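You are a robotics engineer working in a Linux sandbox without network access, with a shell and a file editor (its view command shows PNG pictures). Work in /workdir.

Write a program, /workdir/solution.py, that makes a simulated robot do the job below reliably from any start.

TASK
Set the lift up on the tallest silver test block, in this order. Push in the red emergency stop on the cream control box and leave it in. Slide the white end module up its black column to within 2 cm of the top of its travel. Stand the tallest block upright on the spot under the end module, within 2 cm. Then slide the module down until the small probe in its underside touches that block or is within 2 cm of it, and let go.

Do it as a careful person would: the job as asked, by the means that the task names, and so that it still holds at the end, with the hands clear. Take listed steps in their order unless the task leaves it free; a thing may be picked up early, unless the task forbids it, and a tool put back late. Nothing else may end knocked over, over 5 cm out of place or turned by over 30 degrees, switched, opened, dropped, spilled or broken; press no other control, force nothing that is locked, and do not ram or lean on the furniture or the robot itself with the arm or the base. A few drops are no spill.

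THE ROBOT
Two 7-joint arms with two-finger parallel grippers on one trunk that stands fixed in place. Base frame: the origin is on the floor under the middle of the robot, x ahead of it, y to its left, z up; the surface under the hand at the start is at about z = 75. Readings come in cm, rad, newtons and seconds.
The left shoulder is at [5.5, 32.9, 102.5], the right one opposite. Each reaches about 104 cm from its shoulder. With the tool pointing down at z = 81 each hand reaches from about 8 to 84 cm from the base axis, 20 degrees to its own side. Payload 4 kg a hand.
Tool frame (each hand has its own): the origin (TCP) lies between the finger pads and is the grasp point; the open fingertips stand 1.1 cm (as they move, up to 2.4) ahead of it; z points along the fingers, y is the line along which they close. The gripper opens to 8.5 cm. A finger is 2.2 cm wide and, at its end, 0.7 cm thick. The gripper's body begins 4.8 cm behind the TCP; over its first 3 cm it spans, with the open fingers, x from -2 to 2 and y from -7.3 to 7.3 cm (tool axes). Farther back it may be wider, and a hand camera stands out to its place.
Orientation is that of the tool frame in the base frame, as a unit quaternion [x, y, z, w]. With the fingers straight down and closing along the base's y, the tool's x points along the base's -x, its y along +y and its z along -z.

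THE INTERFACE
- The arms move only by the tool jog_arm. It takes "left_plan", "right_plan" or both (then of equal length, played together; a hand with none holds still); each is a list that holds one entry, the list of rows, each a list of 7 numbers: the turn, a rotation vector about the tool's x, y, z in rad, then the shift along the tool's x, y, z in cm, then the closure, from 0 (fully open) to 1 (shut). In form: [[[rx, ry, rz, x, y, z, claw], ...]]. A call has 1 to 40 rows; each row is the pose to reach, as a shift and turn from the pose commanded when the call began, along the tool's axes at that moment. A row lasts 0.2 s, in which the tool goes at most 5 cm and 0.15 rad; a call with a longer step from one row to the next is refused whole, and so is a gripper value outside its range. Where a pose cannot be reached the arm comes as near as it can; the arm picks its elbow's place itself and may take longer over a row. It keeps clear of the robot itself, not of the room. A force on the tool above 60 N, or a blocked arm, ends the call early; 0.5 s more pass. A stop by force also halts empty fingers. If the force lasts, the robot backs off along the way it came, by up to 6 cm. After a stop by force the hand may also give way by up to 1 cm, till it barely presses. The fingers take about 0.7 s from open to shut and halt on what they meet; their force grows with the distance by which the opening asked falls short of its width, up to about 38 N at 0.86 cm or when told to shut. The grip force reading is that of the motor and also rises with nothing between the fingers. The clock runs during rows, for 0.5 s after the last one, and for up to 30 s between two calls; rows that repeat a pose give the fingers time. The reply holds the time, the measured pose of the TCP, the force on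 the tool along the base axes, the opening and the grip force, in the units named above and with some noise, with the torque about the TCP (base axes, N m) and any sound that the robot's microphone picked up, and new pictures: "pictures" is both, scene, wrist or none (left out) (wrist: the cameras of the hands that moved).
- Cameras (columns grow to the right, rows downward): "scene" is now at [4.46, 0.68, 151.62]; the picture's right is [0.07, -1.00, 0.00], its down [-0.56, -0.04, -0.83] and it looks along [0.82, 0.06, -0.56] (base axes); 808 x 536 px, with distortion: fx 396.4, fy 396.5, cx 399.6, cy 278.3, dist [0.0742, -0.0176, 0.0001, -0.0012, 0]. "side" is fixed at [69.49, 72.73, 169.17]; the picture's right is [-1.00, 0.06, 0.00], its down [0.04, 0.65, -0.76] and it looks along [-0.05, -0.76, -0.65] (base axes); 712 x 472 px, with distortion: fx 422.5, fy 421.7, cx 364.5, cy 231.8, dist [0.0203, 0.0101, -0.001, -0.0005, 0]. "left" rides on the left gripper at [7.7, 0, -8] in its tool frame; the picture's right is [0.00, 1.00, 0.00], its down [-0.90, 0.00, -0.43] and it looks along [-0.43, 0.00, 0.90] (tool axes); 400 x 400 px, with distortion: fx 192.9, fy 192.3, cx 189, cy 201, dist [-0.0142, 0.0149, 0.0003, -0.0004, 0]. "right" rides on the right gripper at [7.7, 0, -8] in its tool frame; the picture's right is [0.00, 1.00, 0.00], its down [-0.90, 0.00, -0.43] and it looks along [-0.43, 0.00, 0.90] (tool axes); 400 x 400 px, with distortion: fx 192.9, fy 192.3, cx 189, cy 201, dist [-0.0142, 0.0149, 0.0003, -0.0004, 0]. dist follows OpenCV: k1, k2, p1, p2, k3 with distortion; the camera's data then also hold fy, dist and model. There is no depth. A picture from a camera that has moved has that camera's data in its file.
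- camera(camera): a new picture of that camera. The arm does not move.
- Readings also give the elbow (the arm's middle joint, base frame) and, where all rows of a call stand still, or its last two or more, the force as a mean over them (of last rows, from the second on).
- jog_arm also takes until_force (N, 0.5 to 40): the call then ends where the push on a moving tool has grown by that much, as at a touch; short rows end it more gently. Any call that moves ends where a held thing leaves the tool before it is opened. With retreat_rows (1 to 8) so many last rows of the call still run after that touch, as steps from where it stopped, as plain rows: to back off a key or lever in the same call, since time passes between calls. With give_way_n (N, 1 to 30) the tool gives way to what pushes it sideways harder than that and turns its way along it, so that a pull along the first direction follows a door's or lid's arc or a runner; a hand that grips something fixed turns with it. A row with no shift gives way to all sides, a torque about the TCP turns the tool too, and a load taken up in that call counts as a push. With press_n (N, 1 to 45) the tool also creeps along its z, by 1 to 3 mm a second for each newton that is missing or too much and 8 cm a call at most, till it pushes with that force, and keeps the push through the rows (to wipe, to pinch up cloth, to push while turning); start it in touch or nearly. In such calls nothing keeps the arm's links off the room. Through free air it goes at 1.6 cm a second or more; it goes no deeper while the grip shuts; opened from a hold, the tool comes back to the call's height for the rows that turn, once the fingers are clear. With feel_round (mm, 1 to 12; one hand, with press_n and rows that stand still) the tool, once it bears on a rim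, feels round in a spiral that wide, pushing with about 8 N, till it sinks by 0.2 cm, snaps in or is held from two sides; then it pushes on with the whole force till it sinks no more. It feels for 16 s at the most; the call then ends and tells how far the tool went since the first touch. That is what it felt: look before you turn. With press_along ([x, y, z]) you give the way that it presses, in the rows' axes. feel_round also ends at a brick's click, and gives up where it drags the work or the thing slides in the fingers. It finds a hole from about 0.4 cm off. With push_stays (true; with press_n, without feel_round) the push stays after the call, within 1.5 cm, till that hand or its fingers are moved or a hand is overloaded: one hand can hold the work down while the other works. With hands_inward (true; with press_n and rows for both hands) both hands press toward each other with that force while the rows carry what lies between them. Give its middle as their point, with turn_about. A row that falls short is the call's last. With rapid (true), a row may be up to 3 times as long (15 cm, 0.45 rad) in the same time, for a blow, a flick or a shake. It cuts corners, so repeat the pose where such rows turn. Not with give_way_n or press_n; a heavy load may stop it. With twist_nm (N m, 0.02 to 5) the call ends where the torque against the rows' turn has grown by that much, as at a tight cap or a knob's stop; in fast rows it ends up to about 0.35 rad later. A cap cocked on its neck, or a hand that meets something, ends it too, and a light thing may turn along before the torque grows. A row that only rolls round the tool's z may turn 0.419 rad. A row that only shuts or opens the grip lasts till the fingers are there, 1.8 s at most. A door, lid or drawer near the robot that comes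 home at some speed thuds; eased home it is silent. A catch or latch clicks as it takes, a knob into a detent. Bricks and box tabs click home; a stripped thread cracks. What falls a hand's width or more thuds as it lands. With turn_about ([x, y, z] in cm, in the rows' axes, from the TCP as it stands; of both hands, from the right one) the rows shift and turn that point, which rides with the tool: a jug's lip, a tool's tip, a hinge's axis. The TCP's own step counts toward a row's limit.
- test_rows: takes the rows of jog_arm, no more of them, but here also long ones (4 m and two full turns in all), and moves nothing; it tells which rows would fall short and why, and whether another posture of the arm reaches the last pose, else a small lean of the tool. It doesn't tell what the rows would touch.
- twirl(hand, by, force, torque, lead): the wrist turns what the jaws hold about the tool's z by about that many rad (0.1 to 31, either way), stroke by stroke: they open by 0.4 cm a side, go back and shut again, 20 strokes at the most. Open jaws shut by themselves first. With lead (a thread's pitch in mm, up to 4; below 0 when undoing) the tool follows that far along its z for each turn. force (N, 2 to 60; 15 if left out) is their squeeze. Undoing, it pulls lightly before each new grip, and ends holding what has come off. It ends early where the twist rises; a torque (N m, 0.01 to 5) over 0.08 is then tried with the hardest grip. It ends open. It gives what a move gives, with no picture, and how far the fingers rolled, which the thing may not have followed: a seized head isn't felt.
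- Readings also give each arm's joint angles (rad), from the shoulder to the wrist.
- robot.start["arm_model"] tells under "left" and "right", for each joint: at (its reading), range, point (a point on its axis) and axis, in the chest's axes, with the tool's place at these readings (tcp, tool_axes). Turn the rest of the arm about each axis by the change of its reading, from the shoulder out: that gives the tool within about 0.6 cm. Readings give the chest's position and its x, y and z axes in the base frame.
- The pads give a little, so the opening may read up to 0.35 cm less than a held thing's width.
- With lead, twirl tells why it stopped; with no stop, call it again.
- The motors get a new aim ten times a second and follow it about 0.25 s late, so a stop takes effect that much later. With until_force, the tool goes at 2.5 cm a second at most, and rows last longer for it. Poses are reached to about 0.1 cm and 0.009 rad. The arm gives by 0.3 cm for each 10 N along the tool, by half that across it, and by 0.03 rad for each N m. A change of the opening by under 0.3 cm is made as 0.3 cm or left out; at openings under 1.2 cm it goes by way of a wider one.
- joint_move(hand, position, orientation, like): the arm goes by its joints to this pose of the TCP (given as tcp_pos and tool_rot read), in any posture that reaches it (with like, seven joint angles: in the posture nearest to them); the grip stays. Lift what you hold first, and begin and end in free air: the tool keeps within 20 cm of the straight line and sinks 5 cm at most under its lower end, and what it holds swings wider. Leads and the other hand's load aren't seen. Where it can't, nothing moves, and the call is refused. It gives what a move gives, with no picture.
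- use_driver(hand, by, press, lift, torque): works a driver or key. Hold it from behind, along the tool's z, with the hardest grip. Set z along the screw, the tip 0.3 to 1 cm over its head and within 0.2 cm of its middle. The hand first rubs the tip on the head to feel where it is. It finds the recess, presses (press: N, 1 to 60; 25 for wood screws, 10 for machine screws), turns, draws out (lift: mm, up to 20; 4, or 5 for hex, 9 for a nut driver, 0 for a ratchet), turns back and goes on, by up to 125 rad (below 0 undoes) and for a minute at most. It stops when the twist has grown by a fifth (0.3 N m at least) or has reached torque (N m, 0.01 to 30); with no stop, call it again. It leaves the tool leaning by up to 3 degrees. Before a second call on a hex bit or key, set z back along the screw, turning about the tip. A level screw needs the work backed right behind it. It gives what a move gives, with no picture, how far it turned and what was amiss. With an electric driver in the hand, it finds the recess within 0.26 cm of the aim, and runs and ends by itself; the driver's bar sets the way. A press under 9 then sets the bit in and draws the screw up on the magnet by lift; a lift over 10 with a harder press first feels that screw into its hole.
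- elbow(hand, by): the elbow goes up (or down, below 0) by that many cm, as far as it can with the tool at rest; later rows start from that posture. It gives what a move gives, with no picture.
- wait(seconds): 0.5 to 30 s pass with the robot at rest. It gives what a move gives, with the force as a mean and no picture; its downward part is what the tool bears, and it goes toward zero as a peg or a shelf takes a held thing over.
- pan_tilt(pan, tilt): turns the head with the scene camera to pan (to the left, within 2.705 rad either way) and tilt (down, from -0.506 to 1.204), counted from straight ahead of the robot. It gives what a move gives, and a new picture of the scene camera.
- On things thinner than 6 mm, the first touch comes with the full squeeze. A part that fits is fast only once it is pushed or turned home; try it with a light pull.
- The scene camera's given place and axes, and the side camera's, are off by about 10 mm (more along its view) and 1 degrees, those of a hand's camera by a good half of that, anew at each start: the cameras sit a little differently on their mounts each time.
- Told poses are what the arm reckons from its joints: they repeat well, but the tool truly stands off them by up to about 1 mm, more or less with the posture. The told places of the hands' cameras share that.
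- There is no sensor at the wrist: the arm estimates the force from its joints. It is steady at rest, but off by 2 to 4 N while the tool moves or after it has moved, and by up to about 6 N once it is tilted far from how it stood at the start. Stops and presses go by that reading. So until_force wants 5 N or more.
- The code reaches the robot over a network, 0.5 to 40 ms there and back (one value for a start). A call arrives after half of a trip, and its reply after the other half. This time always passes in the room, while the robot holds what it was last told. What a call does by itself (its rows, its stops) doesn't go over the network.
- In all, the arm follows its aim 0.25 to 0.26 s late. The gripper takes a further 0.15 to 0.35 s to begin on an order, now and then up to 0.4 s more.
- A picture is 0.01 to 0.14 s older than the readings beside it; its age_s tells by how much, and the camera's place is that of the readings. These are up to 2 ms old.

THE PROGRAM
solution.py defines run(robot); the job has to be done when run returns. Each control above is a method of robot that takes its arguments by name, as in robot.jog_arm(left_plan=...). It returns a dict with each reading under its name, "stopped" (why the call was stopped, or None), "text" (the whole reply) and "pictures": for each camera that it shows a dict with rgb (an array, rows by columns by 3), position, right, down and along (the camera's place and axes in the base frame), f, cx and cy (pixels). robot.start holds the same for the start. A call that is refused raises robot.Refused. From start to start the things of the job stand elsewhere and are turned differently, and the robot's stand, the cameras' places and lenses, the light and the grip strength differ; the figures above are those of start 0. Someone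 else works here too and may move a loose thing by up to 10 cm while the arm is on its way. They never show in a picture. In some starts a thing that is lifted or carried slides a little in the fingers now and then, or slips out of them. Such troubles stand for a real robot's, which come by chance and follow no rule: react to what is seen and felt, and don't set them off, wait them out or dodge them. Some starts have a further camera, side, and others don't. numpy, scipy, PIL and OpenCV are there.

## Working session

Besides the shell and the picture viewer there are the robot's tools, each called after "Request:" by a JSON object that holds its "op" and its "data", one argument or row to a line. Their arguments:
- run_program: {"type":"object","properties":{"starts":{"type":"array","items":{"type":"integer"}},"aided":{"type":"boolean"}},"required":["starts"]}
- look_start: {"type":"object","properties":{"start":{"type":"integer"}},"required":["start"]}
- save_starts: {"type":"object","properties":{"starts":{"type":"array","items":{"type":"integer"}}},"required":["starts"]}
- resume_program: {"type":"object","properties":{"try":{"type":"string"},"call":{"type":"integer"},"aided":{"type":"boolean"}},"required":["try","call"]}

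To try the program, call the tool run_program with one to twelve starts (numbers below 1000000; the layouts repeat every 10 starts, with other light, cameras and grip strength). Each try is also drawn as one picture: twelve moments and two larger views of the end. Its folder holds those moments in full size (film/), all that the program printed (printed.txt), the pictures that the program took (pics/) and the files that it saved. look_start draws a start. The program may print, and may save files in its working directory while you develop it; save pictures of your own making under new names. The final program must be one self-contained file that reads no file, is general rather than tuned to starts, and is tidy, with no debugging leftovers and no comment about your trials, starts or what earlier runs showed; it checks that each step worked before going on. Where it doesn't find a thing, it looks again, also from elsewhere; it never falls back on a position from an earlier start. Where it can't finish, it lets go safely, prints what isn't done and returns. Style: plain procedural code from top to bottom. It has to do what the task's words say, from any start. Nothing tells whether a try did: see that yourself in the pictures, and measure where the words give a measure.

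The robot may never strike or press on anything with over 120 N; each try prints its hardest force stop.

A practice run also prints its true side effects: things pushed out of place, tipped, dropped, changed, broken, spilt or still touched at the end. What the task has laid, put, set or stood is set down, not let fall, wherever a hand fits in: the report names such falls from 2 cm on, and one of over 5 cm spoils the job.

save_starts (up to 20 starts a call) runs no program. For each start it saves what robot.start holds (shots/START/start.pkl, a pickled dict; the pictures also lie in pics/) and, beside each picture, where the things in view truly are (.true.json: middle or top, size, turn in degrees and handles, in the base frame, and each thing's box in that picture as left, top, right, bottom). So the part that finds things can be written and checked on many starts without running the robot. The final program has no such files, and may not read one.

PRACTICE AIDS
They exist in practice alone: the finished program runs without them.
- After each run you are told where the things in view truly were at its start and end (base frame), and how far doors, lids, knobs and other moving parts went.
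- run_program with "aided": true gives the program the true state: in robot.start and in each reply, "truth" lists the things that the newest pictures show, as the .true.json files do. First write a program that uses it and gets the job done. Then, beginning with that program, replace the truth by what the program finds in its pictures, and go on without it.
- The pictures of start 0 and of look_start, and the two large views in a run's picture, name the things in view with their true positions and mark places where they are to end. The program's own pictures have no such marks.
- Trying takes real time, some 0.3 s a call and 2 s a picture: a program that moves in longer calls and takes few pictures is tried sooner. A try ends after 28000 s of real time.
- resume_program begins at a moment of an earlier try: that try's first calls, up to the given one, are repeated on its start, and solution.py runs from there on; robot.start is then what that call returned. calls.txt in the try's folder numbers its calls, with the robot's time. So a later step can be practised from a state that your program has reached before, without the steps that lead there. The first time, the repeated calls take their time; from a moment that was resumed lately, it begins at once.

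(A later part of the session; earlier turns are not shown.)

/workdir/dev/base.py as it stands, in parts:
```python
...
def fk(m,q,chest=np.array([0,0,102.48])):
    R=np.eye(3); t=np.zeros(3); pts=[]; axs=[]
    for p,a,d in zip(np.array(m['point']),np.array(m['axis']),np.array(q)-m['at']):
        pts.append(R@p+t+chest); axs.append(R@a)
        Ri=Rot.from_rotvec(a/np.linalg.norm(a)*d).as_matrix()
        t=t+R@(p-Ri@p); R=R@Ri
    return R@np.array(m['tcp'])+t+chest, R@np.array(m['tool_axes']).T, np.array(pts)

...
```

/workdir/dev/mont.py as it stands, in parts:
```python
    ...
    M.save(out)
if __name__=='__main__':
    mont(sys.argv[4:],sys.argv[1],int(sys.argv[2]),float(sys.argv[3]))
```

View /workdir/v/a.png

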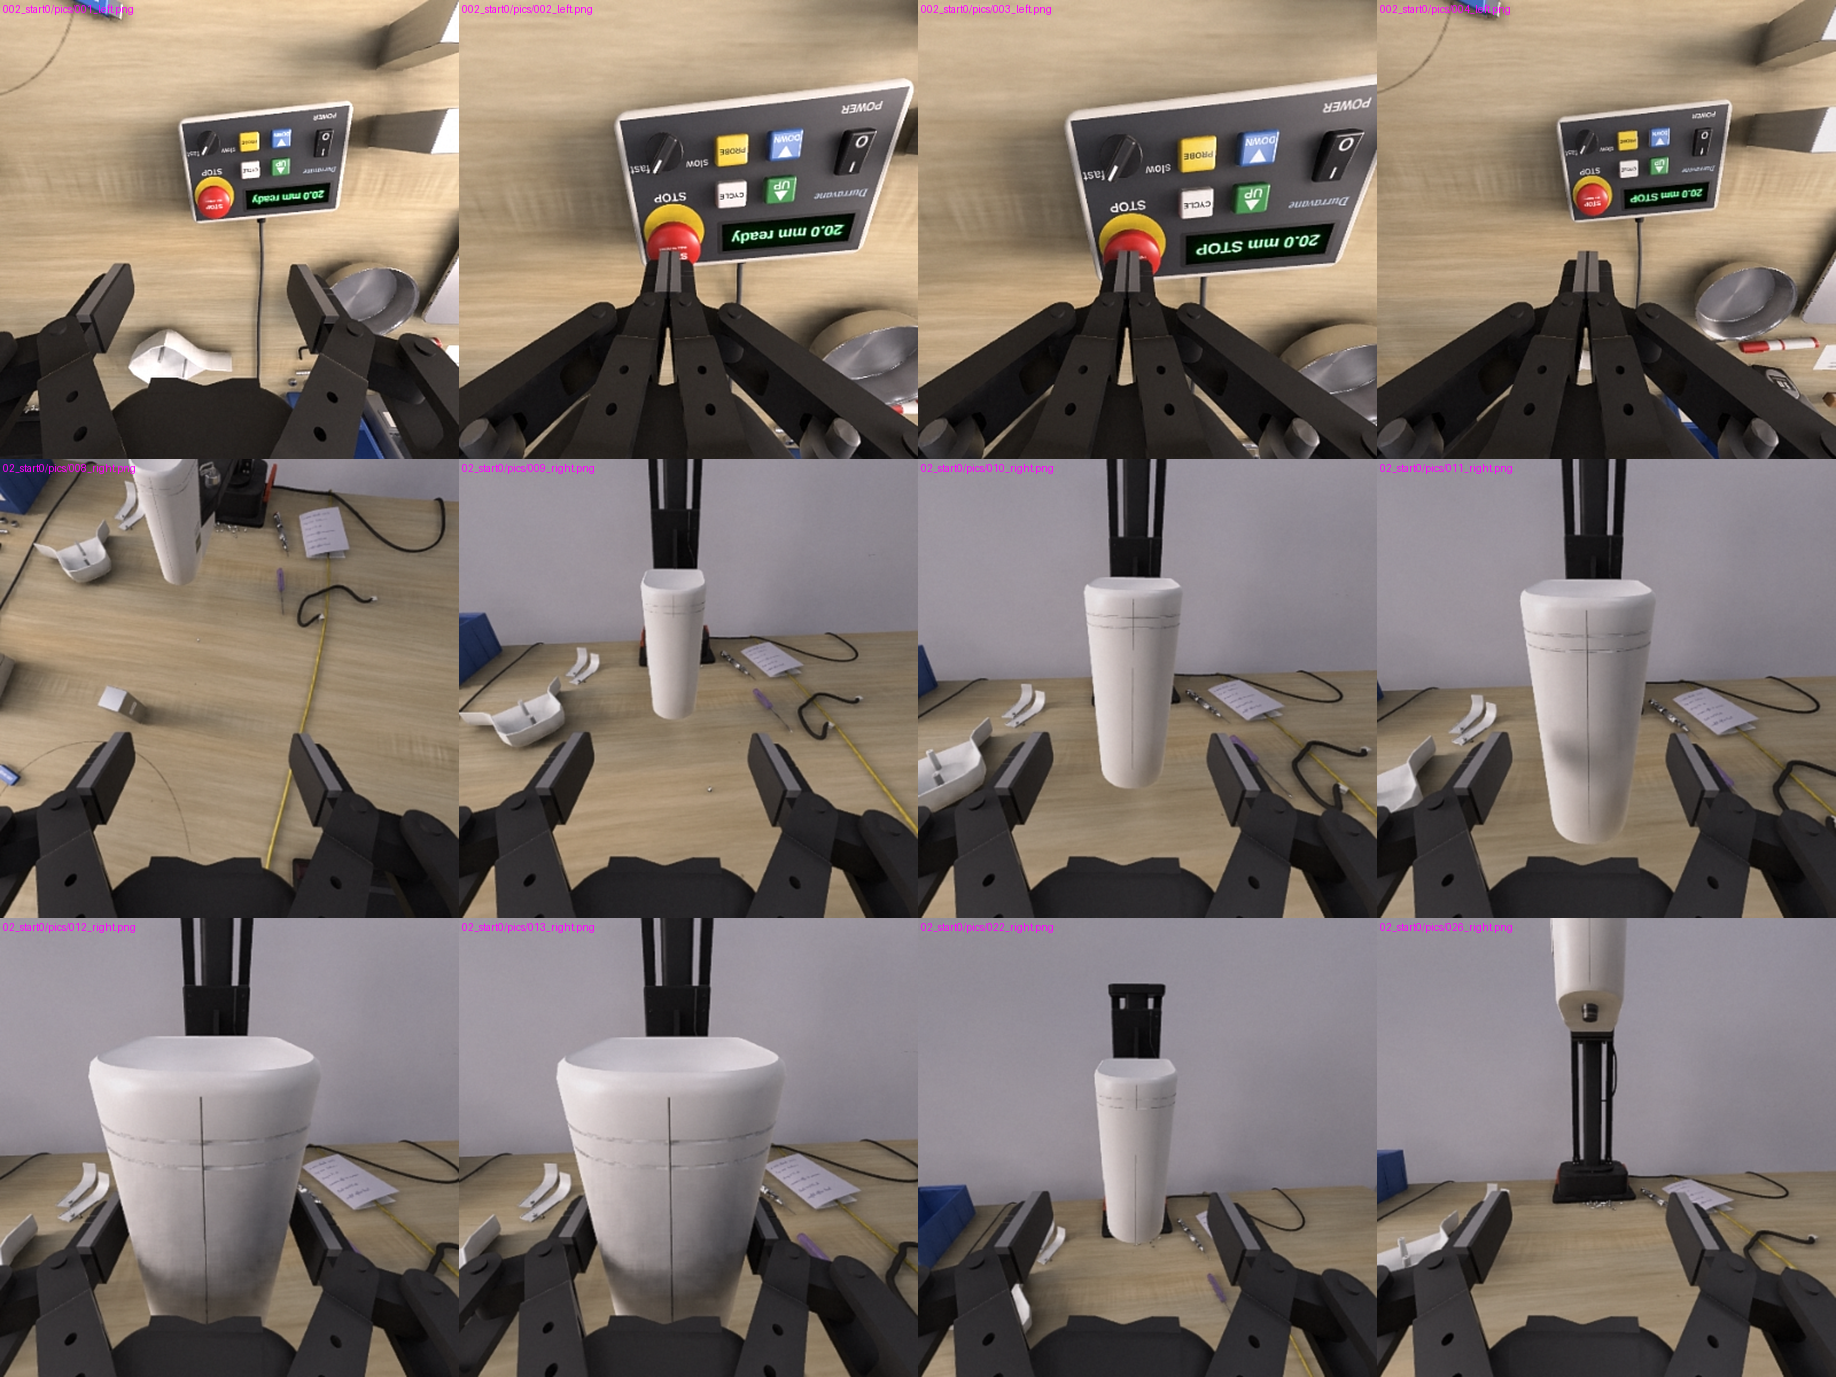

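```bash
cd /workdir; cat > dev/k1.py <<'EOF'
from base import *
np.set_printoptions(precision=2,suppress=True,linewidth=160)
s=pickle.load(open('../shots/0/start.pkl','rb')); M=s['arm_model']
p,R,pts=fk(M['right'],[0.744, 1.021, 0.852, 0.801, -2.183, -0.269, 1.473]);print(p,pts[3],'vs 94.82 -6.31 121.99 | 33.1 -9.09 124.08')
p,R,pts=fk(M['right'],[1.225, 2.07, 1.897, 1.466, -2.763, -0.016, 0.639]);print(p,pts[3],pts[5])
p,R,pts=fk(M['left'],[-2.78, -1.138, -2.094, 0.941, -0.916, 1.449, -2.721]);print(p,pts[3])
for h in M:
  for q in ([0,0,0,0.5,0,0,0],[0,.5,0,1.3,0,0.5,1.57],[0.3,.5,0,1.3,0,0.5,-1.57]):
    p,R,pts=fk(M[h],q);print(h,q,p,'x',R[:,0],'z',R[:,2],pts[3])
EOF
cd dev; python3 k1.py
```

```text
[ 94.74  -6.16 121.96] [ 33.08  -9.09 124.06] vs 94.82 -6.31 121.99 | 33.1 -9.09 124.08
[80.15 -5.17 96.01] [19.71  1.01 81.81] [50.28 -2.13 88.51]
[70.1  30.32 84.42] [ 41.41  18.01 119.62]
left [0, 0, 0, 0.5, 0, 0, 0] [ 35.94  32.86 199.29] x [-0.88  0.    0.48] z [0.48 0.   0.88] [  6.01  33.53 144.55]
left [0, 0.5, 0, 1.3, 0, 0.5, 1.57] [ 79.86  32.87 111.62] x [ 0. -1.  0.] z [ 0.75  0.   -0.67] [ 26.18  33.53 139.4 ]
left [0.3, 0.5, 0, 1.3, 0, 0.5, -1.57] [ 76.53  11.04 111.63] x [0.3  0.96 0.  ] z [ 0.71 -0.22 -0.67] [ 25.44  27.55 139.4 ]
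right [0, 0, 0, 0.5, 0, 0, 0] [ 35.91 -32.86 199.3 ] x [-0.88  0.    0.48] z [0.48 0.   0.88] [  5.99 -33.54 144.55]
right [0, 0.5, 0, 1.3, 0, 0.5, 1.57] [ 79.85 -32.87 111.63] x [0. 1. 0.] z [ 0.75  0.   -0.67] [ 26.16 -33.54 139.41]
right [0.3, 0.5, 0, 1.3, 0, 0.5, -1.57] [ 76.51 -11.04 111.63] x [ 0.3  -0.96  0.  ] z [ 0.71  0.22 -0.67] [ 25.42 -27.55 139.41]
```

```bash
cd /workdir; cat > dev/cam.py <<'EOF'
def project(cam,P):
    Q=(np.asarray(P,float)-cam['position'])@np.array([cam['right'],cam['down'],cam['along']]).T
    x=Q[...,0]/Q[...,2]; y=Q[...,1]/Q[...,2]
    k1,k2,p1,p2,k3=cam['dist']; r=x*x+y*y; g=1+r*(k1+r*(k2+r*k3))
    return np.stack([cam['f']*(x*g+2*p1*x*y+p2*(r+2*x*x))+cam['cx'],cam['fy']*(y*g+p1*(r+2*y*y)+2*p2*x*y)+cam['cy']],-1)
def rays(cam,px):
    K=np.array([[cam['f'],0,cam['cx']],[0,cam['fy'],cam['cy']],[0,0,1]])
    n=cv2.undistortPoints(np.asarray(px,float).reshape(-1,1,2),K,np.array(cam['dist'],float))[:,0]
    d=np.c_[n,np.ones(len(n))]@np.array([cam['right'],cam['down'],cam['along']])
    return d/np.linalg.norm(d,axis=1,keepdims=True)
def load(path):
    c=json.load(open(path+'.json')); c={k:(np.array(v) if isinstance(v,list) else v) for k,v in c.items()}
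    c['rgb']=cv2.imread(path+'.png')[...,::-1].copy(); return c
EOF
cat > dev/f1.py <<'EOF'
from base import *
exec(open('cam.py').read())
out=[]
for st,h in ((0,'left'),(3,'right'),(5,'left')):
    s=pickle.load(open(f'../shots/{st}/start.pkl','rb')); c=s['pictures'][h]
    p=np.array(s[h+'_tcp_pos']);R=Rot.from_quat(s[h+'_tool_rot']).as_matrix()
    print(R.T@(c['position']-p),R.T@c['along'])
    im=c['rgb'][210:350,30:350]; im=(255*(im/255.)**0.6).astype(np.uint8)
    k=5; im=cv2.resize(im,None,fx=k,fy=k,interpolation=cv2.INTER_CUBIC)
    for sg in (-1,1):
        for x in (-1.1,1.1):
            for y in (4.26,4.96):
                for z in (1.1,-2.65):
                    u=(project(c,p+R@[x,sg*y,z])-[30,210]+.5)*k
                    cv2.circle(im,tuple(u.astype(int)),3,(255,0,0),-1)
    out.append(im)
cv2.imwrite('../v/a.png',np.vstack(out[:2])[...,::-1])
EOF
cd dev; python3 f1.py
```

```text
[ 7.75  0.02 -8.03] [-4.310e-01 -6.000e-04  9.024e-01]
[ 7.68424923 -0.08461575 -7.97538425] [-4.28795881e-01  5.40604119e-04  9.03459396e-01]
[ 7.64  0.05 -8.02] [-0.4306 -0.0012  0.9025]
```

View /workdir/v/a.png

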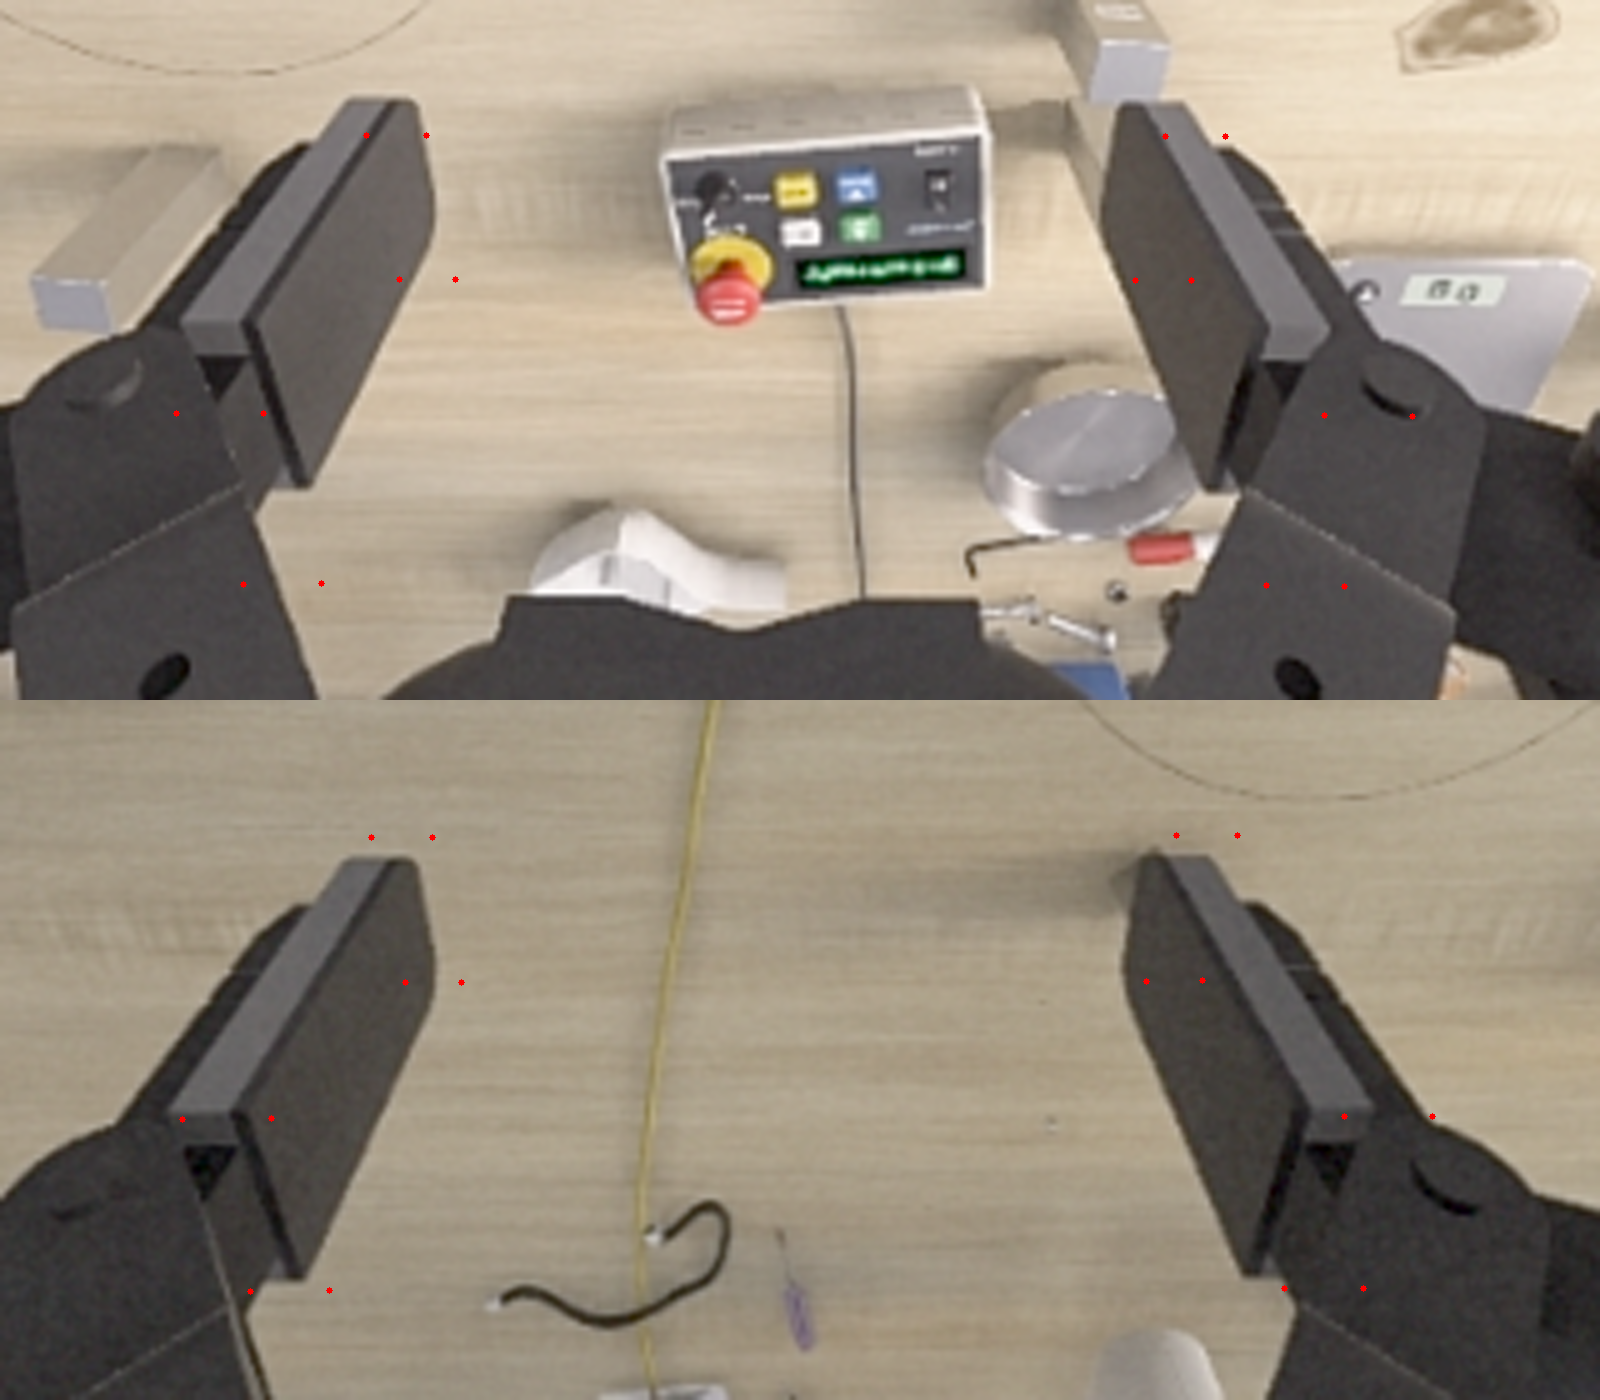

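```bash
cd /workdir; ls dev; cat > dev/mot.py <<'EOF'
UP = np.array([0.0, 0.0, 1.0])
HAND_CAMERA = np.array([7.7, 0.0, -8.0])
DEBUG = True

def heading(az):
    return np.array([np.cos(az), np.sin(az), 0.0])

def bearing(origin, target):
    return np.arctan2(target[1] - origin[1], target[0] - origin[0])

def tool_frame(az, pitch):
    z = np.cos(pitch) * heading(az) - np.sin(pitch) * UP
    x = np.sin(pitch) * heading(az) + np.cos(pitch) * UP
    return np.column_stack([x, np.cross(z, x), z])

def tcp(rig, hand):
    return np.array(rig['now'][hand + '_tcp_pos'], float)

def tool_axes(rig, hand):
    return Rot.from_quat(rig['now'][hand + '_tool_rot']).as_matrix()

def shoulder(rig, hand):
    return np.array(rig['arms'][hand]['point'][1]) + rig['now']['chest position']

def forward(rig, hand, q):
    arm = rig['arms'][hand]
    R, t = np.eye(3), np.array(rig['now']['chest position'], float)
    joints = []
    for point, axis, turn in zip(np.array(arm['point']), np.array(arm['axis']), q - np.array(arm['at'])):
        joints.append(R @ point + t)
        R = R @ cv2.Rodrigues(axis / np.linalg.norm(axis) * turn)[0]
        t = joints[-1] - R @ point
    return R @ arm['tcp'] + t, R @ np.array(arm['tool_axes']).T, joints

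def posture(rig, hand, p, R):
    low, high = np.array(rig['arms'][hand]['range']).T
    wrist = p - 31 * R[:, 2]
    side = 1 if hand == 'right' else -1
    seed = np.array([side * bearing(shoulder(rig, hand), wrist), 0.5, 0, 1.4, 0, 0, 0])
    pull = np.array([0.02, 0.02, 0.3, 0.02, 0.03, 0.02, 0.03])
    def error(q):
        at, axes, _ = forward(rig, hand, q)
        return np.r_[at - p, 30 * Rot.from_matrix(axes @ R.T).as_rotvec(), pull * (q - seed)]
    best = None
    for bend in (0.6, -0.6):
        q0 = np.clip(seed + bend * np.eye(7)[5], low + 0.2, high - 0.2)
        fit = least_squares(error, q0, bounds=(low + 0.15, high - 0.15), xtol=1e-4, ftol=1e-4)
        if best is None or fit.cost < best.cost:
            best = fit
    return best.x, np.linalg.norm(best.fun[:6]) < 0.15

def show(rig, hand, what):
    r = rig['now']
    print(what, hand, 't', r['t'], r[hand+'_tcp_pos'], 'F', r[hand+'_ft_force'], 'w', r[hand+'_gripper_width'], r[hand+'_grip_force'],
          'elb', r[hand+'_elbow'], 'q', np.round(r[hand+'_joint angles'], 2).tolist(), r.get('heard') or '', (r['stopped'] or '')[:170])

def swing(rig, hand, p, R):
    q, ok = posture(rig, hand, p, R)
    rig['now'] = rig['robot'].joint_move(hand=hand, position=p.tolist(), orientation=Rot.from_matrix(R).as_quat().tolist(), like=q.tolist())
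    rig['axes'][hand] = R
    show(rig, hand, 'swing %s' % ok)

def jog(rig, hand, shift, R=None, claw=None, step=3.0, hold=0, **options):
    R0 = rig['axes'][hand]
    R = R0 if R is None else R
    if claw is not None:
        rig['claw'][hand] = claw
    move = np.r_[Rot.from_matrix(R0.T @ R).as_rotvec(), R0.T @ shift]
    n = int(np.clip(np.ceil(max(np.linalg.norm(move[3:]) / step, np.linalg.norm(move[:3]) / 0.1)), 1, 40 - hold))
    rows = [[*(move * min(k / n, 1)).tolist(), rig['claw'][hand]] for k in range(1, n + hold + 1)]
    rig['now'] = rig['robot'].jog_arm(**{hand + '_plan': [rows]}, pictures='none', **options)
    off = Rot.from_matrix(R.T @ tool_axes(rig, hand)).magnitude()
    rig['axes'][hand] = R if off < 0.04 else tool_axes(rig, hand)
    show(rig, hand, 'jog off=%.3f' % off)
    return rig['now']['stopped']

def go(rig, hand, p, R=None, **options):
    return jog(rig, hand, p - tcp(rig, hand), R, **options)

def view_pose(target, az, elevation, distance):
    R = tool_frame(az, elevation - np.radians(12))
    camera = target - distance * tool_frame(az, elevation)[:, 2]
    return camera - R @ HAND_CAMERA, R
EOF
cat > dev/e2.py <<'EOF'
D=np.radians
def run(robot):
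    rig=dict(robot=robot,now=robot.start,arms=robot.start['arm_model'],axes={},claw={'left':0.0,'right':0.0})
    T={}; log=[]
    def upd(r):
        for t in r.get('truth',[]): T[t['name']]=t
    upd(robot.start)
    def snap(cam,tag):
        r=robot.camera(camera=cam); upd(r)
        log.append(dict(tag=tag,cam=cam,pic=r['pictures'][cam],now={k:v for k,v in rig['now'].items() if k not in('pictures','truth')},truth=dict(T),seen=[t['name'] for t in r['truth']]))
        pickle.dump(log,open('log.pkl','wb'))
    rng=np.random.default_rng(int(robot.start['pictures']['scene']['f']*10))
    def park(hand):
        s=1 if hand=='left' else -1
        swing(rig,hand,np.array([45,52*s,114.]),tool_frame(-s*D(15),D(55)))
    for h in('left','right'): park(h); snap(h,'park')
    for pan in(0.3,-0.3):
        rig['now']=robot.pan_tilt(pan=pan,tilt=0.68); r=rig['now']; upd(r)
        log.append(dict(tag='head',cam='scene',pic=r['pictures']['scene'],truth=dict(T),seen=[t['name'] for t in r['truth']]))
    # stop
    es=np.array(T['emergency stop']['centre']); h='left'; az=bearing(shoulder(rig,h),es)
    for b in ('short test block','middle test block'):
        if b not in T: continue
        c=np.array(T[b]['centre']); a=bearing(shoulder(rig,h),c)
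        for d in ((-30,30) if b[0]=='s' else ()):
            swing(rig,h,*view_pose(c+rng.normal(0,1,3),a+D(d),D(55),38)); snap(h,'others')
    for d in(30,-30):
        swing(rig,h,*view_pose(es+rng.normal(0,1,3),az+D(d),D(60),32)); snap(h,'stop')
    swing(rig,h,es+[0,0,16],tool_frame(az,D(90)))
    go(rig,h,es+[0,0,7],claw=1.0,hold=3); snap(h,'stop_near')
    go(rig,h,es+[0,0,4.2])
    jog(rig,h,-3*UP,step=0.25,until_force=25)
    go(rig,h,es+[0,0,7]); snap(h,'stop_near_after')
    go(rig,h,es+[0,0,18],claw=0.0)
    park(h)
    h='right'
    c=np.array(T['tall test block']['centre']); a=bearing(shoulder(rig,h),c)
    for d in(-30,30):
        swing(rig,h,*view_pose(c+rng.normal(0,1,3),a+D(d),D(55),38)); snap(h,'tall')
    mo=np.array(T['end module']['handles'][0]); az=bearing(mo,T['end module']['centre']); u=heading(az)
    for d in(30,-15):
        swing(rig,h,*view_pose(mo+rng.normal(0,1.5,3),az+D(d),D(32),38)); snap(h,'module')
    Rm=tool_frame(az,D(10)); g=mo+[0,0,1.5]-0.7*u
    swing(rig,h,g-16*u+6*UP,Rm); snap(h,'module_front')
    go(rig,h,g-8*u); snap(h,'module_near')
    go(rig,h,g,step=0.5,until_force=10)
    jog(rig,h,0*UP,claw=1.0); snap(h,'module_held')
    jog(rig,h,32*UP,step=0.8,until_force=22); snap(h,'module_top'); print(T['end module'])
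    rig['now']=robot.wait(seconds=0.5); show(rig,h,'wait')
    jog(rig,h,0*UP,claw=0.0)
    top=tcp(rig,h)
    jog(rig,h,-8*u); snap(h,'top_near')
    jog(rig,h,-10*u)
    swing(rig,h,top-22*u-20*UP,tool_frame(az,D(0))); snap(h,'under')
    swing(rig,h,top-22*heading(az+D(40))-20*UP,tool_frame(az+D(40),D(0))); snap(h,'under2')
    snap('side','side') if 'side' in robot.start['pictures'] else None
    # block
    for attempt in range(4):
        b=T['tall test block']; c=np.array(b['centre']); a=bearing(shoulder(rig,h),c)
        g=c+[0,0,1.7]
        opts=[]
        for k in range(4):
            a2=D(b['yaw']+90*k); R=tool_frame(a2,D(35)); q,ok=posture(rig,h,g,R)
            opts.append((not ok,abs((a2-a+np.pi)%(2*np.pi)-np.pi),a2))
        a2=min(opts)[2]; R=tool_frame(a2,D(35))
        if attempt: jog(rig,h,12*UP)
        swing(rig,h,g-10*heading(a2)+16*UP,R); snap(h,'pick_far')
        go(rig,h,g-8*R[:,2]); snap(h,'pick_near')
        if np.linalg.norm(np.array(T['tall test block']['centre'])-c)<0.3: break
        print('MOVED',c,T['tall test block'])
    go(rig,h,g,step=1.5)
    jog(rig,h,0*UP,claw=1.0); snap(h,'pick_held')
    jog(rig,h,2*UP,step=0.5)
    rig['now']=robot.wait(seconds=0.5); show(rig,h,'wait')
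    spot=np.array([mo[0],mo[1],g[2]]); a3=bearing(shoulder(rig,h),spot); R=tool_frame(a3,D(35))
    go(rig,h,spot+2*UP,R,step=1.5); snap(h,'carried'); print(T['tall test block'])
    jog(rig,h,-4*UP,step=0.2,until_force=8)
    jog(rig,h,0*UP,claw=0.0); snap(h,'released')
    jog(rig,h,-8*R[:,2],step=1.5); snap(h,'placed_near')
    jog(rig,h,-10*heading(a3)+12*UP); snap(h,'placed_far'); print(T['tall test block'])
    swing(rig,h,top-18*u,Rm); snap(h,'top_front')
    go(rig,h,top-8*u); snap(h,'top_near2')
    go(rig,h,top,step=0.5,until_force=10)
    jog(rig,h,0*UP,claw=1.0)
    jog(rig,h,-21*UP,step=0.8,until_force=22)
    jog(rig,h,-6*UP,step=0.2,until_force=15); snap(h,'down'); print(T['end module'],T.get('probe plunger'))
    jog(rig,h,0*UP,claw=0.0)
    jog(rig,h,-10*u); snap(h,'down_near')
    go(rig,h,mo-24*u-6*UP,tool_frame(az,D(10))); snap(h,'gap')
    go(rig,h,mo-28*u+12*UP)
    park(h)
EOF
python3 - <<'EOF'
hdr="import numpy as np, cv2, json, pickle\nfrom scipy.spatial.transform import Rotation as Rot\nfrom scipy.optimize import least_squares\n"
open('/workdir/solution.py','w').write(hdr+open('/workdir/dev/mot.py').read()+open('/workdir/dev/e2.py').read())
EOF
```

```text
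base.py
cam.py
e1.py
f1.py
k1.py
mont.py
motion.py
```

Request:
{"op": "run_program", "data": {
  "starts": [0],
  "aided": true
}}

```text
start 0: the program ran to its end; ended at 194 s after 84 calls; force stops 1, the hardest at 65 N; side effects: tall block tipped; picture: runs/003_start0/film.png
truly, at the start (base frame, cm): emergency stop middle [70.1, 30.3, 81.5], slid to 0.0 (shut 0.0, open 0.7); end module middle [111.2, -8.1, 95.1], slid to 2.0 (shut 0.0, open 28.0); tall test block middle [66.8, -2.1, 80.5], turned -7.0 degrees; spot under the end module top [94.8, -6.5, 75.0], turned -90.0 degrees; network plug middle [33.4, -35.8, 76.2], turned -174.0 degrees; laptop lid middle [36.5, -55.9, 78.5], turned to -0.0 degrees (shut -1.0, open 135.0); short test block middle [55.0, 50.0, 78.7], turned -93.0 degrees; speed dial middle [64.2, 29.7, 80.4], turned to 70.0 degrees (shut 0.0, open 70.0); down button middle [63.8, 37.3, 79.8], slid to -0.0 (shut 0.0, open 0.3); probe button middle [64.1, 34.0, 79.8], slid to -0.0 (shut 0.0, open 0.3); laptop middle [36.9, -55.8, 76.8], turned -84.0 degrees; usb stick middle [51.4, 18.3, 75.4], turned -20.0 degrees; power switch middle [64.2, 41.8, 79.8], turned to 20.0 degrees (shut 0.0, open 20.0); up button middle [66.6, 37.6, 79.8], slid to -0.0 (shut 0.0, open 0.3); cycle button middle [67.0, 34.3, 79.8], slid to -0.0 (shut 0.0, open 0.3)
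truly, at the end (base frame, cm): emergency stop middle [70.1, 30.3, 80.8], slid to 0.7 (shut 0.0, open 0.7); end module middle [111.2, -8.1, 93.1], slid to 0.0 (shut 0.0, open 28.0); tall test block middle [76.9, -0.8, 76.8], turned 67.0 degrees; spot under the end module top [94.8, -6.5, 75.0], turned -90.0 degrees; short test block middle [55.0, 50.0, 78.7], turned -93.0 degrees; laptop lid middle [36.5, -55.9, 78.5], turned to -0.1 degrees (shut -1.0, open 135.0); laptop middle [36.9, -55.8, 76.8], turned -84.0 degrees; middle test block middle [63.0, 51.5, 79.5], turned -88.0 degrees; power switch middle [64.2, 41.8, 79.8], turned to 20.0 degrees (shut 0.0, open 20.0); down button middle [63.8, 37.3, 79.8], slid to -0.0 (shut 0.0, open 0.3); network plug tab middle [33.4, -35.9, 77.0], turned to -0.0 degrees (shut 0.0, open 14.0); network plug middle [33.4, -35.8, 76.2], turned -174.0 degrees; up button middle [66.6, 37.6, 79.8], slid to -0.0 (shut 0.0, open 0.3); probe button middle [64.1, 34.0, 79.8], slid to -0.0 (shut 0.0, open 0.3); cycle button middle [67.0, 34.3, 79.8], slid to -0.0 (shut 0.0, open 0.3); speed dial middle [64.2, 29.7, 80.4], turned to 70.0 degrees (shut 0.0, open 70.0)
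truly, parts that move: emergency stop slides from 0 (shut) to 7 (open) mm: 0 at the start, 0 to 7 on the way, 7 at the end; end module slides from 0 (shut) to 280 (open) mm: 20 at the start, 0 to 47.5 on the way, 0 at the end; laptop lid turns from -1 (shut) to 135 (open) degrees: -0 at the start, -0.1 to -0 on the way, -0.1 at the end; speed dial turns from 0 (shut) to 70 (open) degrees: 70 at the start, 70 to 70 on the way, 70 at the end; down button slides from 0 (shut) to 3 (open) mm: -0 at the start, -0 to -0 on the way, -0 at the end; probe button slides from 0 (shut) to 3 (open) mm: -0 at the start, -0 to -0 on the way, -0 at the end; power switch turns from 0 (shut) to 20 (open) degrees: 20 at the start, 20 to 20 on the way, 20 at the end; up button slides from 0 (shut) to 3 (open) mm: -0 at the start, -0 to -0 on the way, -0 at the end
.18, -0.19]  
{'name': 'tall test block', 'centre': [76.9, -0.8, 76.8], 'size': [3.6, 3.6, 11.0], 'yaw': 67.0, 'tilt': 90, 'foot_top_z': [75.0, 78.6]}
swing True right t 167.0 [76.21, -4.63, 99.87] F [0.8, -1.8, -0.8] w 8.52 0.1 elb [31.31, -14.1, 130.3] q [0.66, 0.85, -0.01, 1.64, -0.97, -0.96, 0.54]  
jog off=0.003 right t 168.3 [86.12, -5.55, 99.89] F [-1.6, -1.5, 0.5] w 8.52 0.1 elb [35.69, -14.8, 126.21] q [0.56, 0.97, 0.04, 1.32, -1.0, -0.77, 0.67]  
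jog off=0.004 right t 172.2 [94.16, -6.33, 99.91] F [-2.0, -2.2, -2.5] w 8.52 0.0 elb [39.5, -15.6, 121.1] q [0.49, 1.11, 0.05, 0.98, -1.13, -0.61, 0.88]  
jog off=0.003 right t 174.0 [94.17, -6.41, 99.85] F [-1.1, 0.6, -0.7] w 7.05 37.4 elb [39.5, -15.6, 121.1] q [0.49, 1.11, 0.06, 0.98, -1.13, -0.61, 0.88]  
jog off=0.047 right t 176.7 [94.38, -6.39, 98.46] F [-3.6, -2.5, 0.9] w 7.05 37.7 elb [40.21, -15.29, 119.39] q [0.49, 1.16, 0.05, 0.99, -1.02, -0.67, 0.76]  stopped in row 7 (right hand): the force on the tool changed by as much as was asked; the commanded pose now lies on the row's line, as far along as the tool got
jog off=0.033 right t 180.2 [94.59, -6.44, 98.34] F [-0.4, -3.4, -1.7] w 7.05 37.5 elb [40.38, -15.09, 118.69] q [0.49, 1.18, 0.06, 0.99, -0.97, -0.69, 0.7]  stopped in row 15 (right hand): the force on the tool changed by as much as was asked; the commanded pose now lies on the row's line, as far along as the tool got
{'name': 'end module', 'centre': [111.2, -8.1, 93.1], 'handles': [[94.8, -6.5, 93.5]], 'moves': 'slides', 'axis': [0.0, 0.0, 1.0], 'now': 0.0, 'shut_open': [0.0, 28.0]} {'name': 'probe plunger', 'centre': [94.8, -6.5, 83.9], 'moves': 'slides', 'axis': [0.0, 0.0, 1.0], 'now': -0.0, 'shut_open': [0.0, 0.5]}
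jog off=0.033 right t 181.3 [94.6, -6.44, 98.33] F [0.6, -3.6, -2.3] w 8.52 0.2 elb [40.41, -15.01, 118.71] q [0.49, 1.18, 0.06, 0.99, -0.97, -0.69, 0.7]  
jog off=0.033 right t 182.8 [84.73, -5.46, 98.06] F [0.4, -2.2, -0.5] w 8.52 0.1 elb [36.11, -13.51, 124.4] q [0.59, 1.02, 0.05, 1.39, -0.87, -0.91, 0.5]  
jog off=0.029 right t 184.6 [71.09, -4.18, 88.98] F [1.3, -3.5, -1.7] w 8.52 0.1 elb [33.72, -8.99, 123.21] q [0.73, 1.06, -0.01, 1.75, -0.89, -1.22, 0.26]  
jog off=0.026 right t 186.6 [66.38, -3.84, 107.42] F [0.9, -3.0, -2.2] w 8.52 0.0 elb [23.7, -16.19, 136.7] q [0.78, 0.62, -0.05, 1.86, -1.1, -1.08, 0.6]  
swing True right t 193.8 [44.97, -51.98, 114.0] F [0.6, 0.2, -0.3] w 8.52 0.0 elb [6.51, -33.99, 144.51] q [-0.56, 0.02, 0.28, 1.72, -0.6, 1.16, 1.27]
```

```bash
cd /workdir; ls runs/003_start0; cut -c1-235 runs/003_start0/printed.txt | sed -n 1,48p
```

```text
calls.txt
film
film.png
log.pkl
pics
printed.txt
solution.py
swing True left t 12.3 [44.98, 52.01, 114.0] F [-1.6, -1.4, 0.2] w 8.52 0.0 elb [6.4, 34.29, 144.49] q [-0.83, 0.03, -0.0, 1.7, -0.58, 1.17, 1.26]  
swing True right t 19.7 [44.99, -52.01, 114.02] F [0.7, 0.5, -1.7] w 8.52 0.1 elb [6.59, -34.0, 144.52] q [-0.52, 0.02, 0.32, 1.72, -0.6, 1.17, 1.28]  
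swing True left t 26.0 [32.37, 52.79, 99.63] F [-0.4, 0.9, -0.2] w 8.52 0.1 elb [6.41, 36.7, 144.41] q [-1.32, 0.09, 0.1, 2.34, -1.01, 1.05, 2.29]  
swing True left t 39.7 [42.43, 33.71, 99.28] F [-1.4, 0.2, 0.3] w 8.52 0.0 elb [11.72, 29.9, 144.08] q [0.58, 0.16, -0.07, 2.26, 1.06, 1.0, -2.24]  
swing True left t 41.8 [55.71, 23.17, 98.74] F [-1.8, -1.1, -0.4] w 8.52 0.0 elb [17.49, 26.4, 142.39] q [0.56, 0.32, 0.01, 1.97, 1.03, 0.73, -1.8]  
swing True left t 53.3 [54.72, 39.33, 96.8] F [-1.6, -1.1, -1.1] w 8.52 0.1 elb [17.51, 40.51, 142.31] q [-0.54, 0.33, -0.03, 2.04, -1.1, 0.7, 1.93]  
swing True left t 59.6 [70.11, 30.27, 97.51] F [-1.6, 1.4, -1.4] w 8.52 0.1 elb [38.61, 31.89, 129.0] q [0.05, 0.89, 0.03, 0.7, -0.03, 1.55, 0.01]  
jog off=0.007 left t 62.0 [70.11, 30.35, 88.54] F [-1.8, -0.5, 0.7] w 0.0 22.2 elb [39.68, 32.3, 127.6] q [0.04, 0.93, -0.0, 0.9, 0.0, 1.31, 0.0]  
jog off=0.006 left t 62.9 [70.06, 30.31, 85.56] F [-1.5, 1.0, -0.2] w 0.0 22.3 elb [40.3, 32.29, 126.78] q [0.04, 0.96, -0.0, 0.95, 0.0, 1.24, 0.0]  
jog off=0.006 left t 66.1 [70.06, 30.29, 84.38] F [-2.5, 1.5, 4.0] w 0.0 27.6 elb [40.6, 32.3, 126.39] q [0.04, 0.97, -0.0, 0.96, 0.0, 1.21, 0.0] click stopped in row 12 (left hand): the force on the tool changed by as much as was aske
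jog off=0.006 left t 67.0 [70.08, 30.29, 88.33] F [-1.9, 0.8, 0.4] w 0.0 21.9 elb [39.69, 32.29, 127.62] q [0.04, 0.93, -0.0, 0.91, 0.0, 1.3, 0.0]  
jog off=0.003 left t 68.3 [70.11, 30.28, 99.62] F [-1.6, 0.2, -0.2] w 8.52 0.1 elb [38.69, 32.19, 128.9] q [0.04, 0.89, 0.0, 0.63, 0.0, 1.62, 0.0]  
swing True left t 72.7 [44.99, 52.02, 114.02] F [-1.4, -0.5, -0.4] w 8.52 0.1 elb [6.41, 34.09, 144.5] q [-0.77, 0.02, 0.06, 1.72, -0.6, 1.16, 1.27]  
swing True right t 82.6 [47.75, -1.27, 100.56] F [1.3, -1.2, 0.1] w 8.52 0.0 elb [13.51, -21.01, 142.1] q [1.05, 0.34, 0.01, 1.93, 1.13, 0.79, -1.9]  
swing True right t 94.5 [56.29, -22.48, 100.86] F [0.1, -0.1, -2.1] w 8.52 0.1 elb [20.1, -36.99, 141.91] q [-0.24, 0.35, -0.02, 1.9, -1.07, 0.88, 1.93]  
swing True right t 101.8 [68.73, -19.26, 103.94] F [1.1, -2.4, -2.4] w 8.52 0.0 elb [24.39, -33.31, 140.29] q [0.02, 0.45, -0.04, 2.08, 0.57, -0.67, -0.31]  
swing True right t 109.3 [68.03, 3.3, 105.14] F [-0.2, -1.7, 0.1] w 8.52 0.0 elb [25.3, -9.2, 131.31] q [0.91, 0.82, -0.04, 1.27, -1.73, -1.17, 1.14]  
swing True right t 112.2 [78.2, -4.89, 102.94] F [0.5, -2.4, 0.3] w 8.52 0.1 elb [31.09, -15.4, 131.3] q [0.63, 0.82, -0.01, 1.58, -1.0, -0.9, 0.62]  
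jog off=0.003 right t 113.7 [86.19, -5.72, 97.05] F [0.3, -2.4, -2.4] w 8.52 0.1 elb [36.81, -14.51, 124.51] q [0.56, 1.02, 0.02, 1.33, -0.94, -0.8, 0.61]  
jog off=0.005 right t 117.4 [94.03, -6.36, 97.04] F [-0.7, -1.8, 0.8] w 8.52 0.0 elb [40.21, -15.29, 119.59] q [0.49, 1.15, 0.05, 1.0, -1.07, -0.64, 0.8]  
jog off=0.005 right t 119.0 [94.06, -6.38, 97.01] F [0.6, -0.3, 0.1] w 6.96 37.5 elb [40.18, -15.4, 119.6] q [0.49, 1.15, 0.05, 1.0, -1.06, -0.63, 0.8]  
jog off=0.119 right t 125.8 [94.13, -6.38, 99.99] F [-2.4, -5.0, -5.1] w 6.99 37.6 elb [39.71, -16.79, 121.8] q [0.46, 1.09, -0.03, 0.91, -1.42, -0.58, 1.26]  stopped in row 20 (right hand): the arm was blocked (hand on something outsi
{'name': 'end module', 'centre': [111.2, -8.1, 97.8], 'handles': [[94.8, -6.5, 98.2]], 'moves': 'slides', 'axis': [0.0, 0.0, 1.0], 'now': 4.74, 'shut_open': [0.0, 28.0]}
wait right t 126.8 [94.17, -6.39, 100.0] F [-1.6, -2.5, -2.6] w 6.96 37.9 elb [39.71, -16.79, 121.8] q [0.46, 1.09, -0.02, 0.91, -1.42, -0.58, 1.24]  
jog off=0.002 right t 128.2 [94.12, -6.34, 99.88] F [-1.5, -2.1, -0.3] w 8.52 0.2 elb [39.71, -16.79, 121.8] q [0.46, 1.09, -0.03, 0.91, -1.42, -0.58, 1.25]  
jog off=0.002 right t 129.4 [86.2, -5.58, 99.89] F [1.1, -1.0, -1.4] w 8.52 0.1 elb [35.21, -15.61, 127.28] q [0.55, 0.94, 0.01, 1.26, -1.23, -0.67, 0.94]  
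jog off=0.004 right t 130.7 [76.15, -4.53, 99.87] F [0.1, -2.9, -2.0] w 8.52 0.0 elb [30.2, -14.79, 131.69] q [0.66, 0.8, 0.0, 1.59, -1.14, -0.83, 0.73]  
swing True right t 132.8 [75.47, -5.03, 90.41] F [0.1, 0.0, 1.8] w 8.52 0.1 elb [35.22, -10.31, 122.49] q [0.68, 1.07, -0.02, 1.61, -0.92, -1.17, 0.35]  stopped (right hand): the force on the tool passed its limit at 65 N (the readings
swing True right t 137.9 [76.71, -18.3, 80.34] F [0.1, -3.7, -3.4] w 8.52 0.0 elb [47.0, -36.08, 111.5] q [-0.06, 1.36, -0.02, 1.67, 0.64, -1.47, -0.04]  stopped (right hand): the arm was blocked; the commanded pose is now the measured
swing True right t 141.7 [58.81, -9.88, 94.5] F [-1.0, -0.4, -1.2] w 8.52 0.1 elb [23.9, -28.21, 140.31] q [0.29, 0.46, -0.04, 2.22, 0.32, -0.51, -0.15]  
jog off=0.007 right t 143.1 [61.84, -8.15, 83.12] F [1.4, -2.2, -1.7] w 8.52 0.0 elb [34.49, -22.69, 131.71] q [0.36, 0.8, 0.04, 2.16, 0.24, -0.79, -0.08]  
jog off=0.006 right t 144.8 [67.54, -4.95, 78.6] F [-0.4, -2.1, 1.3] w 8.52 0.2 elb [38.09, -20.61, 126.59] q [0.38, 0.96, 0.03, 1.93, 0.22, -0.72, -0.09]  
jog off=0.001 right t 146.5 [67.53, -4.91, 78.42] F [0.9, -0.6, -1.4] w 0.0 30.4 elb [38.2, -20.49, 126.6] q [0.39, 0.96, 0.03, 1.92, 0.21, -0.71, -0.09]  
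jog off=0.001 right t 147.8 [67.49, -4.91, 80.41] F [0.6, 0.0, -2.1] w 0.0 30.6 elb [37.08, -21.09, 128.2] q [0.38, 0.91, 0.02, 1.93, 0.22, -0.67, -0.1]  
wait right t 148.8 [67.5, -4.91, 80.38] F [0.5, -0.1, -2.1] w 0.0 30.1 elb [37.08, -21.09, 128.2] q [0.38, 0.91, 0.02, 1.93, 0.22, -0.67, -0.1]  
jog off=0.060 right t 153.1 [93.89, -6.48, 80.67] F [-26.2, -0.4, 2.5] w 0.0 30.9 elb [44.1, -20.6, 115.31] q [0.33, 1.26, 0.08, 0.94, 0.18, -0.08, -0.25]  
{'name': 'tall test block', 'centre': [76.9, -0.8, 76.8], 'size': [3.6, 3.6, 11.0], 'yaw': 67.0, 'tilt': 90, 'foot_top_z': [75.0, 78.6]}
jog off=0.016 right t 157.7 [94.05, -6.59, 77.24] F [-26.3, -2.0, 6.0] w 0.0 30.7 elb [44.59, -19.7, 112.6] q [0.35, 1.33, 0.12, 0.92, 0.16, -0.13, -0.25]  
jog off=0.015 right t 159.2 [94.07, -6.56, 77.2] F [-25.8, -2.2, 4.8] w 8.52 0.1 elb [44.69, -19.79, 112.61] q [0.34, 1.33, 0.12, 0.92, 0.16, -0.13, -0.25]  
jog off=0.060 right t 160.9 [88.57, -8.48, 81.54] F [1.6, -1.7, -1.4] w 8.52 0.0 elb [42.29, -22.1, 120.81] q [0.31, 1.12, 0.04, 1.21, 0.18, -0.15, -0.2]  
jog off=0.000 right t 162.8 [78.98, -11.38, 93.56] F [0.0, -1.2, -0.7] w 8.52 0.0 elb [33.22, -24.7, 133.52] q [0.32, 0.74, 0.05, 1.61, 0.17, -0.18, -0.19]  
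{'name': 'tall test block', 'centre': [76.9, -0.8, 76.8], 'size': [3.6, 3.6, 11.0], 'yaw': 67.0, 'tilt': 90, 'foot_top_z': [75.0, 78.6]}
swing True right t 167.0 [76.21, -4.63, 99.87] F [0.8, -1.8, -0.8] w 8.52 0.1 elb [31.31, -14.1, 130.3] q [0.66, 0.85, -0.01, 1.64, -0.97, -0.96, 0.54]  
jog off=0.003 right t 168.3 [86.12, -5.55, 99.89] F [-1.6, -1.5, 0.5] w 8.52 0.1 elb [35.69, -14.8, 126.21] q [0.56, 0.97, 0.04, 1.32, -1.0, -0.77, 0.67]  
jog off=0.004 right t 172.2 [94.16, -6.33, 99.91] F [-2.0, -2.2, -2.5] w 8.52 0.0 elb [39.5, -15.6, 121.1] q [0.49, 1.11, 0.05, 0.98, -1.13, -0.61, 0.88]  
jog off=0.003 right t 174.0 [94.17, -6.41, 99.85] F [-1.1, 0.6, -0.7] w 7.05 37.4 elb [39.5, -15.6, 121.1] q [0.49, 1.11, 0.06, 0.98, -1.13, -0.61, 0.88]  
jog off=0.047 right t 176.7 [94.38, -6.39, 98.46] F [-3.6, -2.5, 0.9] w 7.05 37.7 elb [40.21, -15.29, 119.39] q [0.49, 1.16, 0.05, 0.99, -1.02, -0.67, 0.76]  stopped in row 7 (right hand): the force on the tool changed by as much as wa
jog off=0.033 right t 180.2 [94.59, -6.44, 98.34] F [-0.4, -3.4, -1.7] w 7.05 37.5 elb [40.38, -15.09, 118.69] q [0.49, 1.18, 0.06, 0.99, -0.97, -0.69, 0.7]  stopped in row 15 (right hand): the force on the tool changed by as much as w
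```

```bash
cd /workdir; grep -n "stopped" runs/003_start0/printed.txt | sed 's/elb.*\]  *//' | cut -c1-330; cat > dev/lg.py <<'EOF'
import pickle,sys,cv2,numpy as np
def sheet(entries,out,cols=4,scale=1.1):
    ims=[]
    for e in entries:
        im=cv2.resize(e['pic']['rgb'],None,fx=scale,fy=scale,interpolation=cv2.INTER_CUBIC)
        cv2.putText(im,e['tag'],(3,14),0,0.5,(255,0,255),1); ims.append(im)
    h=max(i.shape[0] for i in ims); w=max(i.shape[1] for i in ims)
    M=np.zeros((h*((len(ims)+cols-1)//cols),w*cols,3),np.uint8)
    for k,i in enumerate(ims): M[h*(k//cols):h*(k//cols)+i.shape[0],w*(k%cols):w*(k%cols)+i.shape[1]]=i
    cv2.imwrite(out,M[...,::-1])
if __name__=='__main__':
    L=pickle.load(open(sys.argv[1]+'/log.pkl','rb'))
    sheet([e for e in L if e['tag'] in sys.argv[4:]],'v/a.png',int(sys.argv[2]),float(sys.argv[3]))
EOF
python3 dev/lg.py runs/003_start0 4 1.0 park others stop module module_near module_held module_top top_near
```

```text
10:jog off=0.006 left t 66.1 [70.06, 30.29, 84.38] F [-2.5, 1.5, 4.0] w 0.0 27.6 click stopped in row 12 (left hand): the force on the tool changed by as much as was asked; the commanded pose now lies on the row's line, as far along as the tool got
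22:jog off=0.119 right t 125.8 [94.13, -6.38, 99.99] F [-2.4, -5.0, -5.1] w 6.99 37.6 stopped in row 20 (right hand): the arm was blocked (hand on something outside); the commanded pose is now the measured one
28:swing True right t 132.8 [75.47, -5.03, 90.41] F [0.1, 0.0, 1.8] w 8.52 0.1 stopped (right hand): the force on the tool passed its limit at 65 N (the readings are from after the stop); the commanded pose is now the measured one
29:swing True right t 137.9 [76.71, -18.3, 80.34] F [0.1, -3.7, -3.4] w 8.52 0.0 stopped (right hand): the arm was blocked; the commanded pose is now the measured one
47:jog off=0.047 right t 176.7 [94.38, -6.39, 98.46] F [-3.6, -2.5, 0.9] w 7.05 37.7 stopped in row 7 (right hand): the force on the tool changed by as much as was asked; the commanded pose now lies on the row's line, as far along as the tool got
48:jog off=0.033 right t 180.2 [94.59, -6.44, 98.34] F [-0.4, -3.4, -1.7] w 7.05 37.5 stopped in row 15 (right hand): the force on the tool changed by as much as was asked; the commanded pose now lies on the row's line, as far along as the tool got
```

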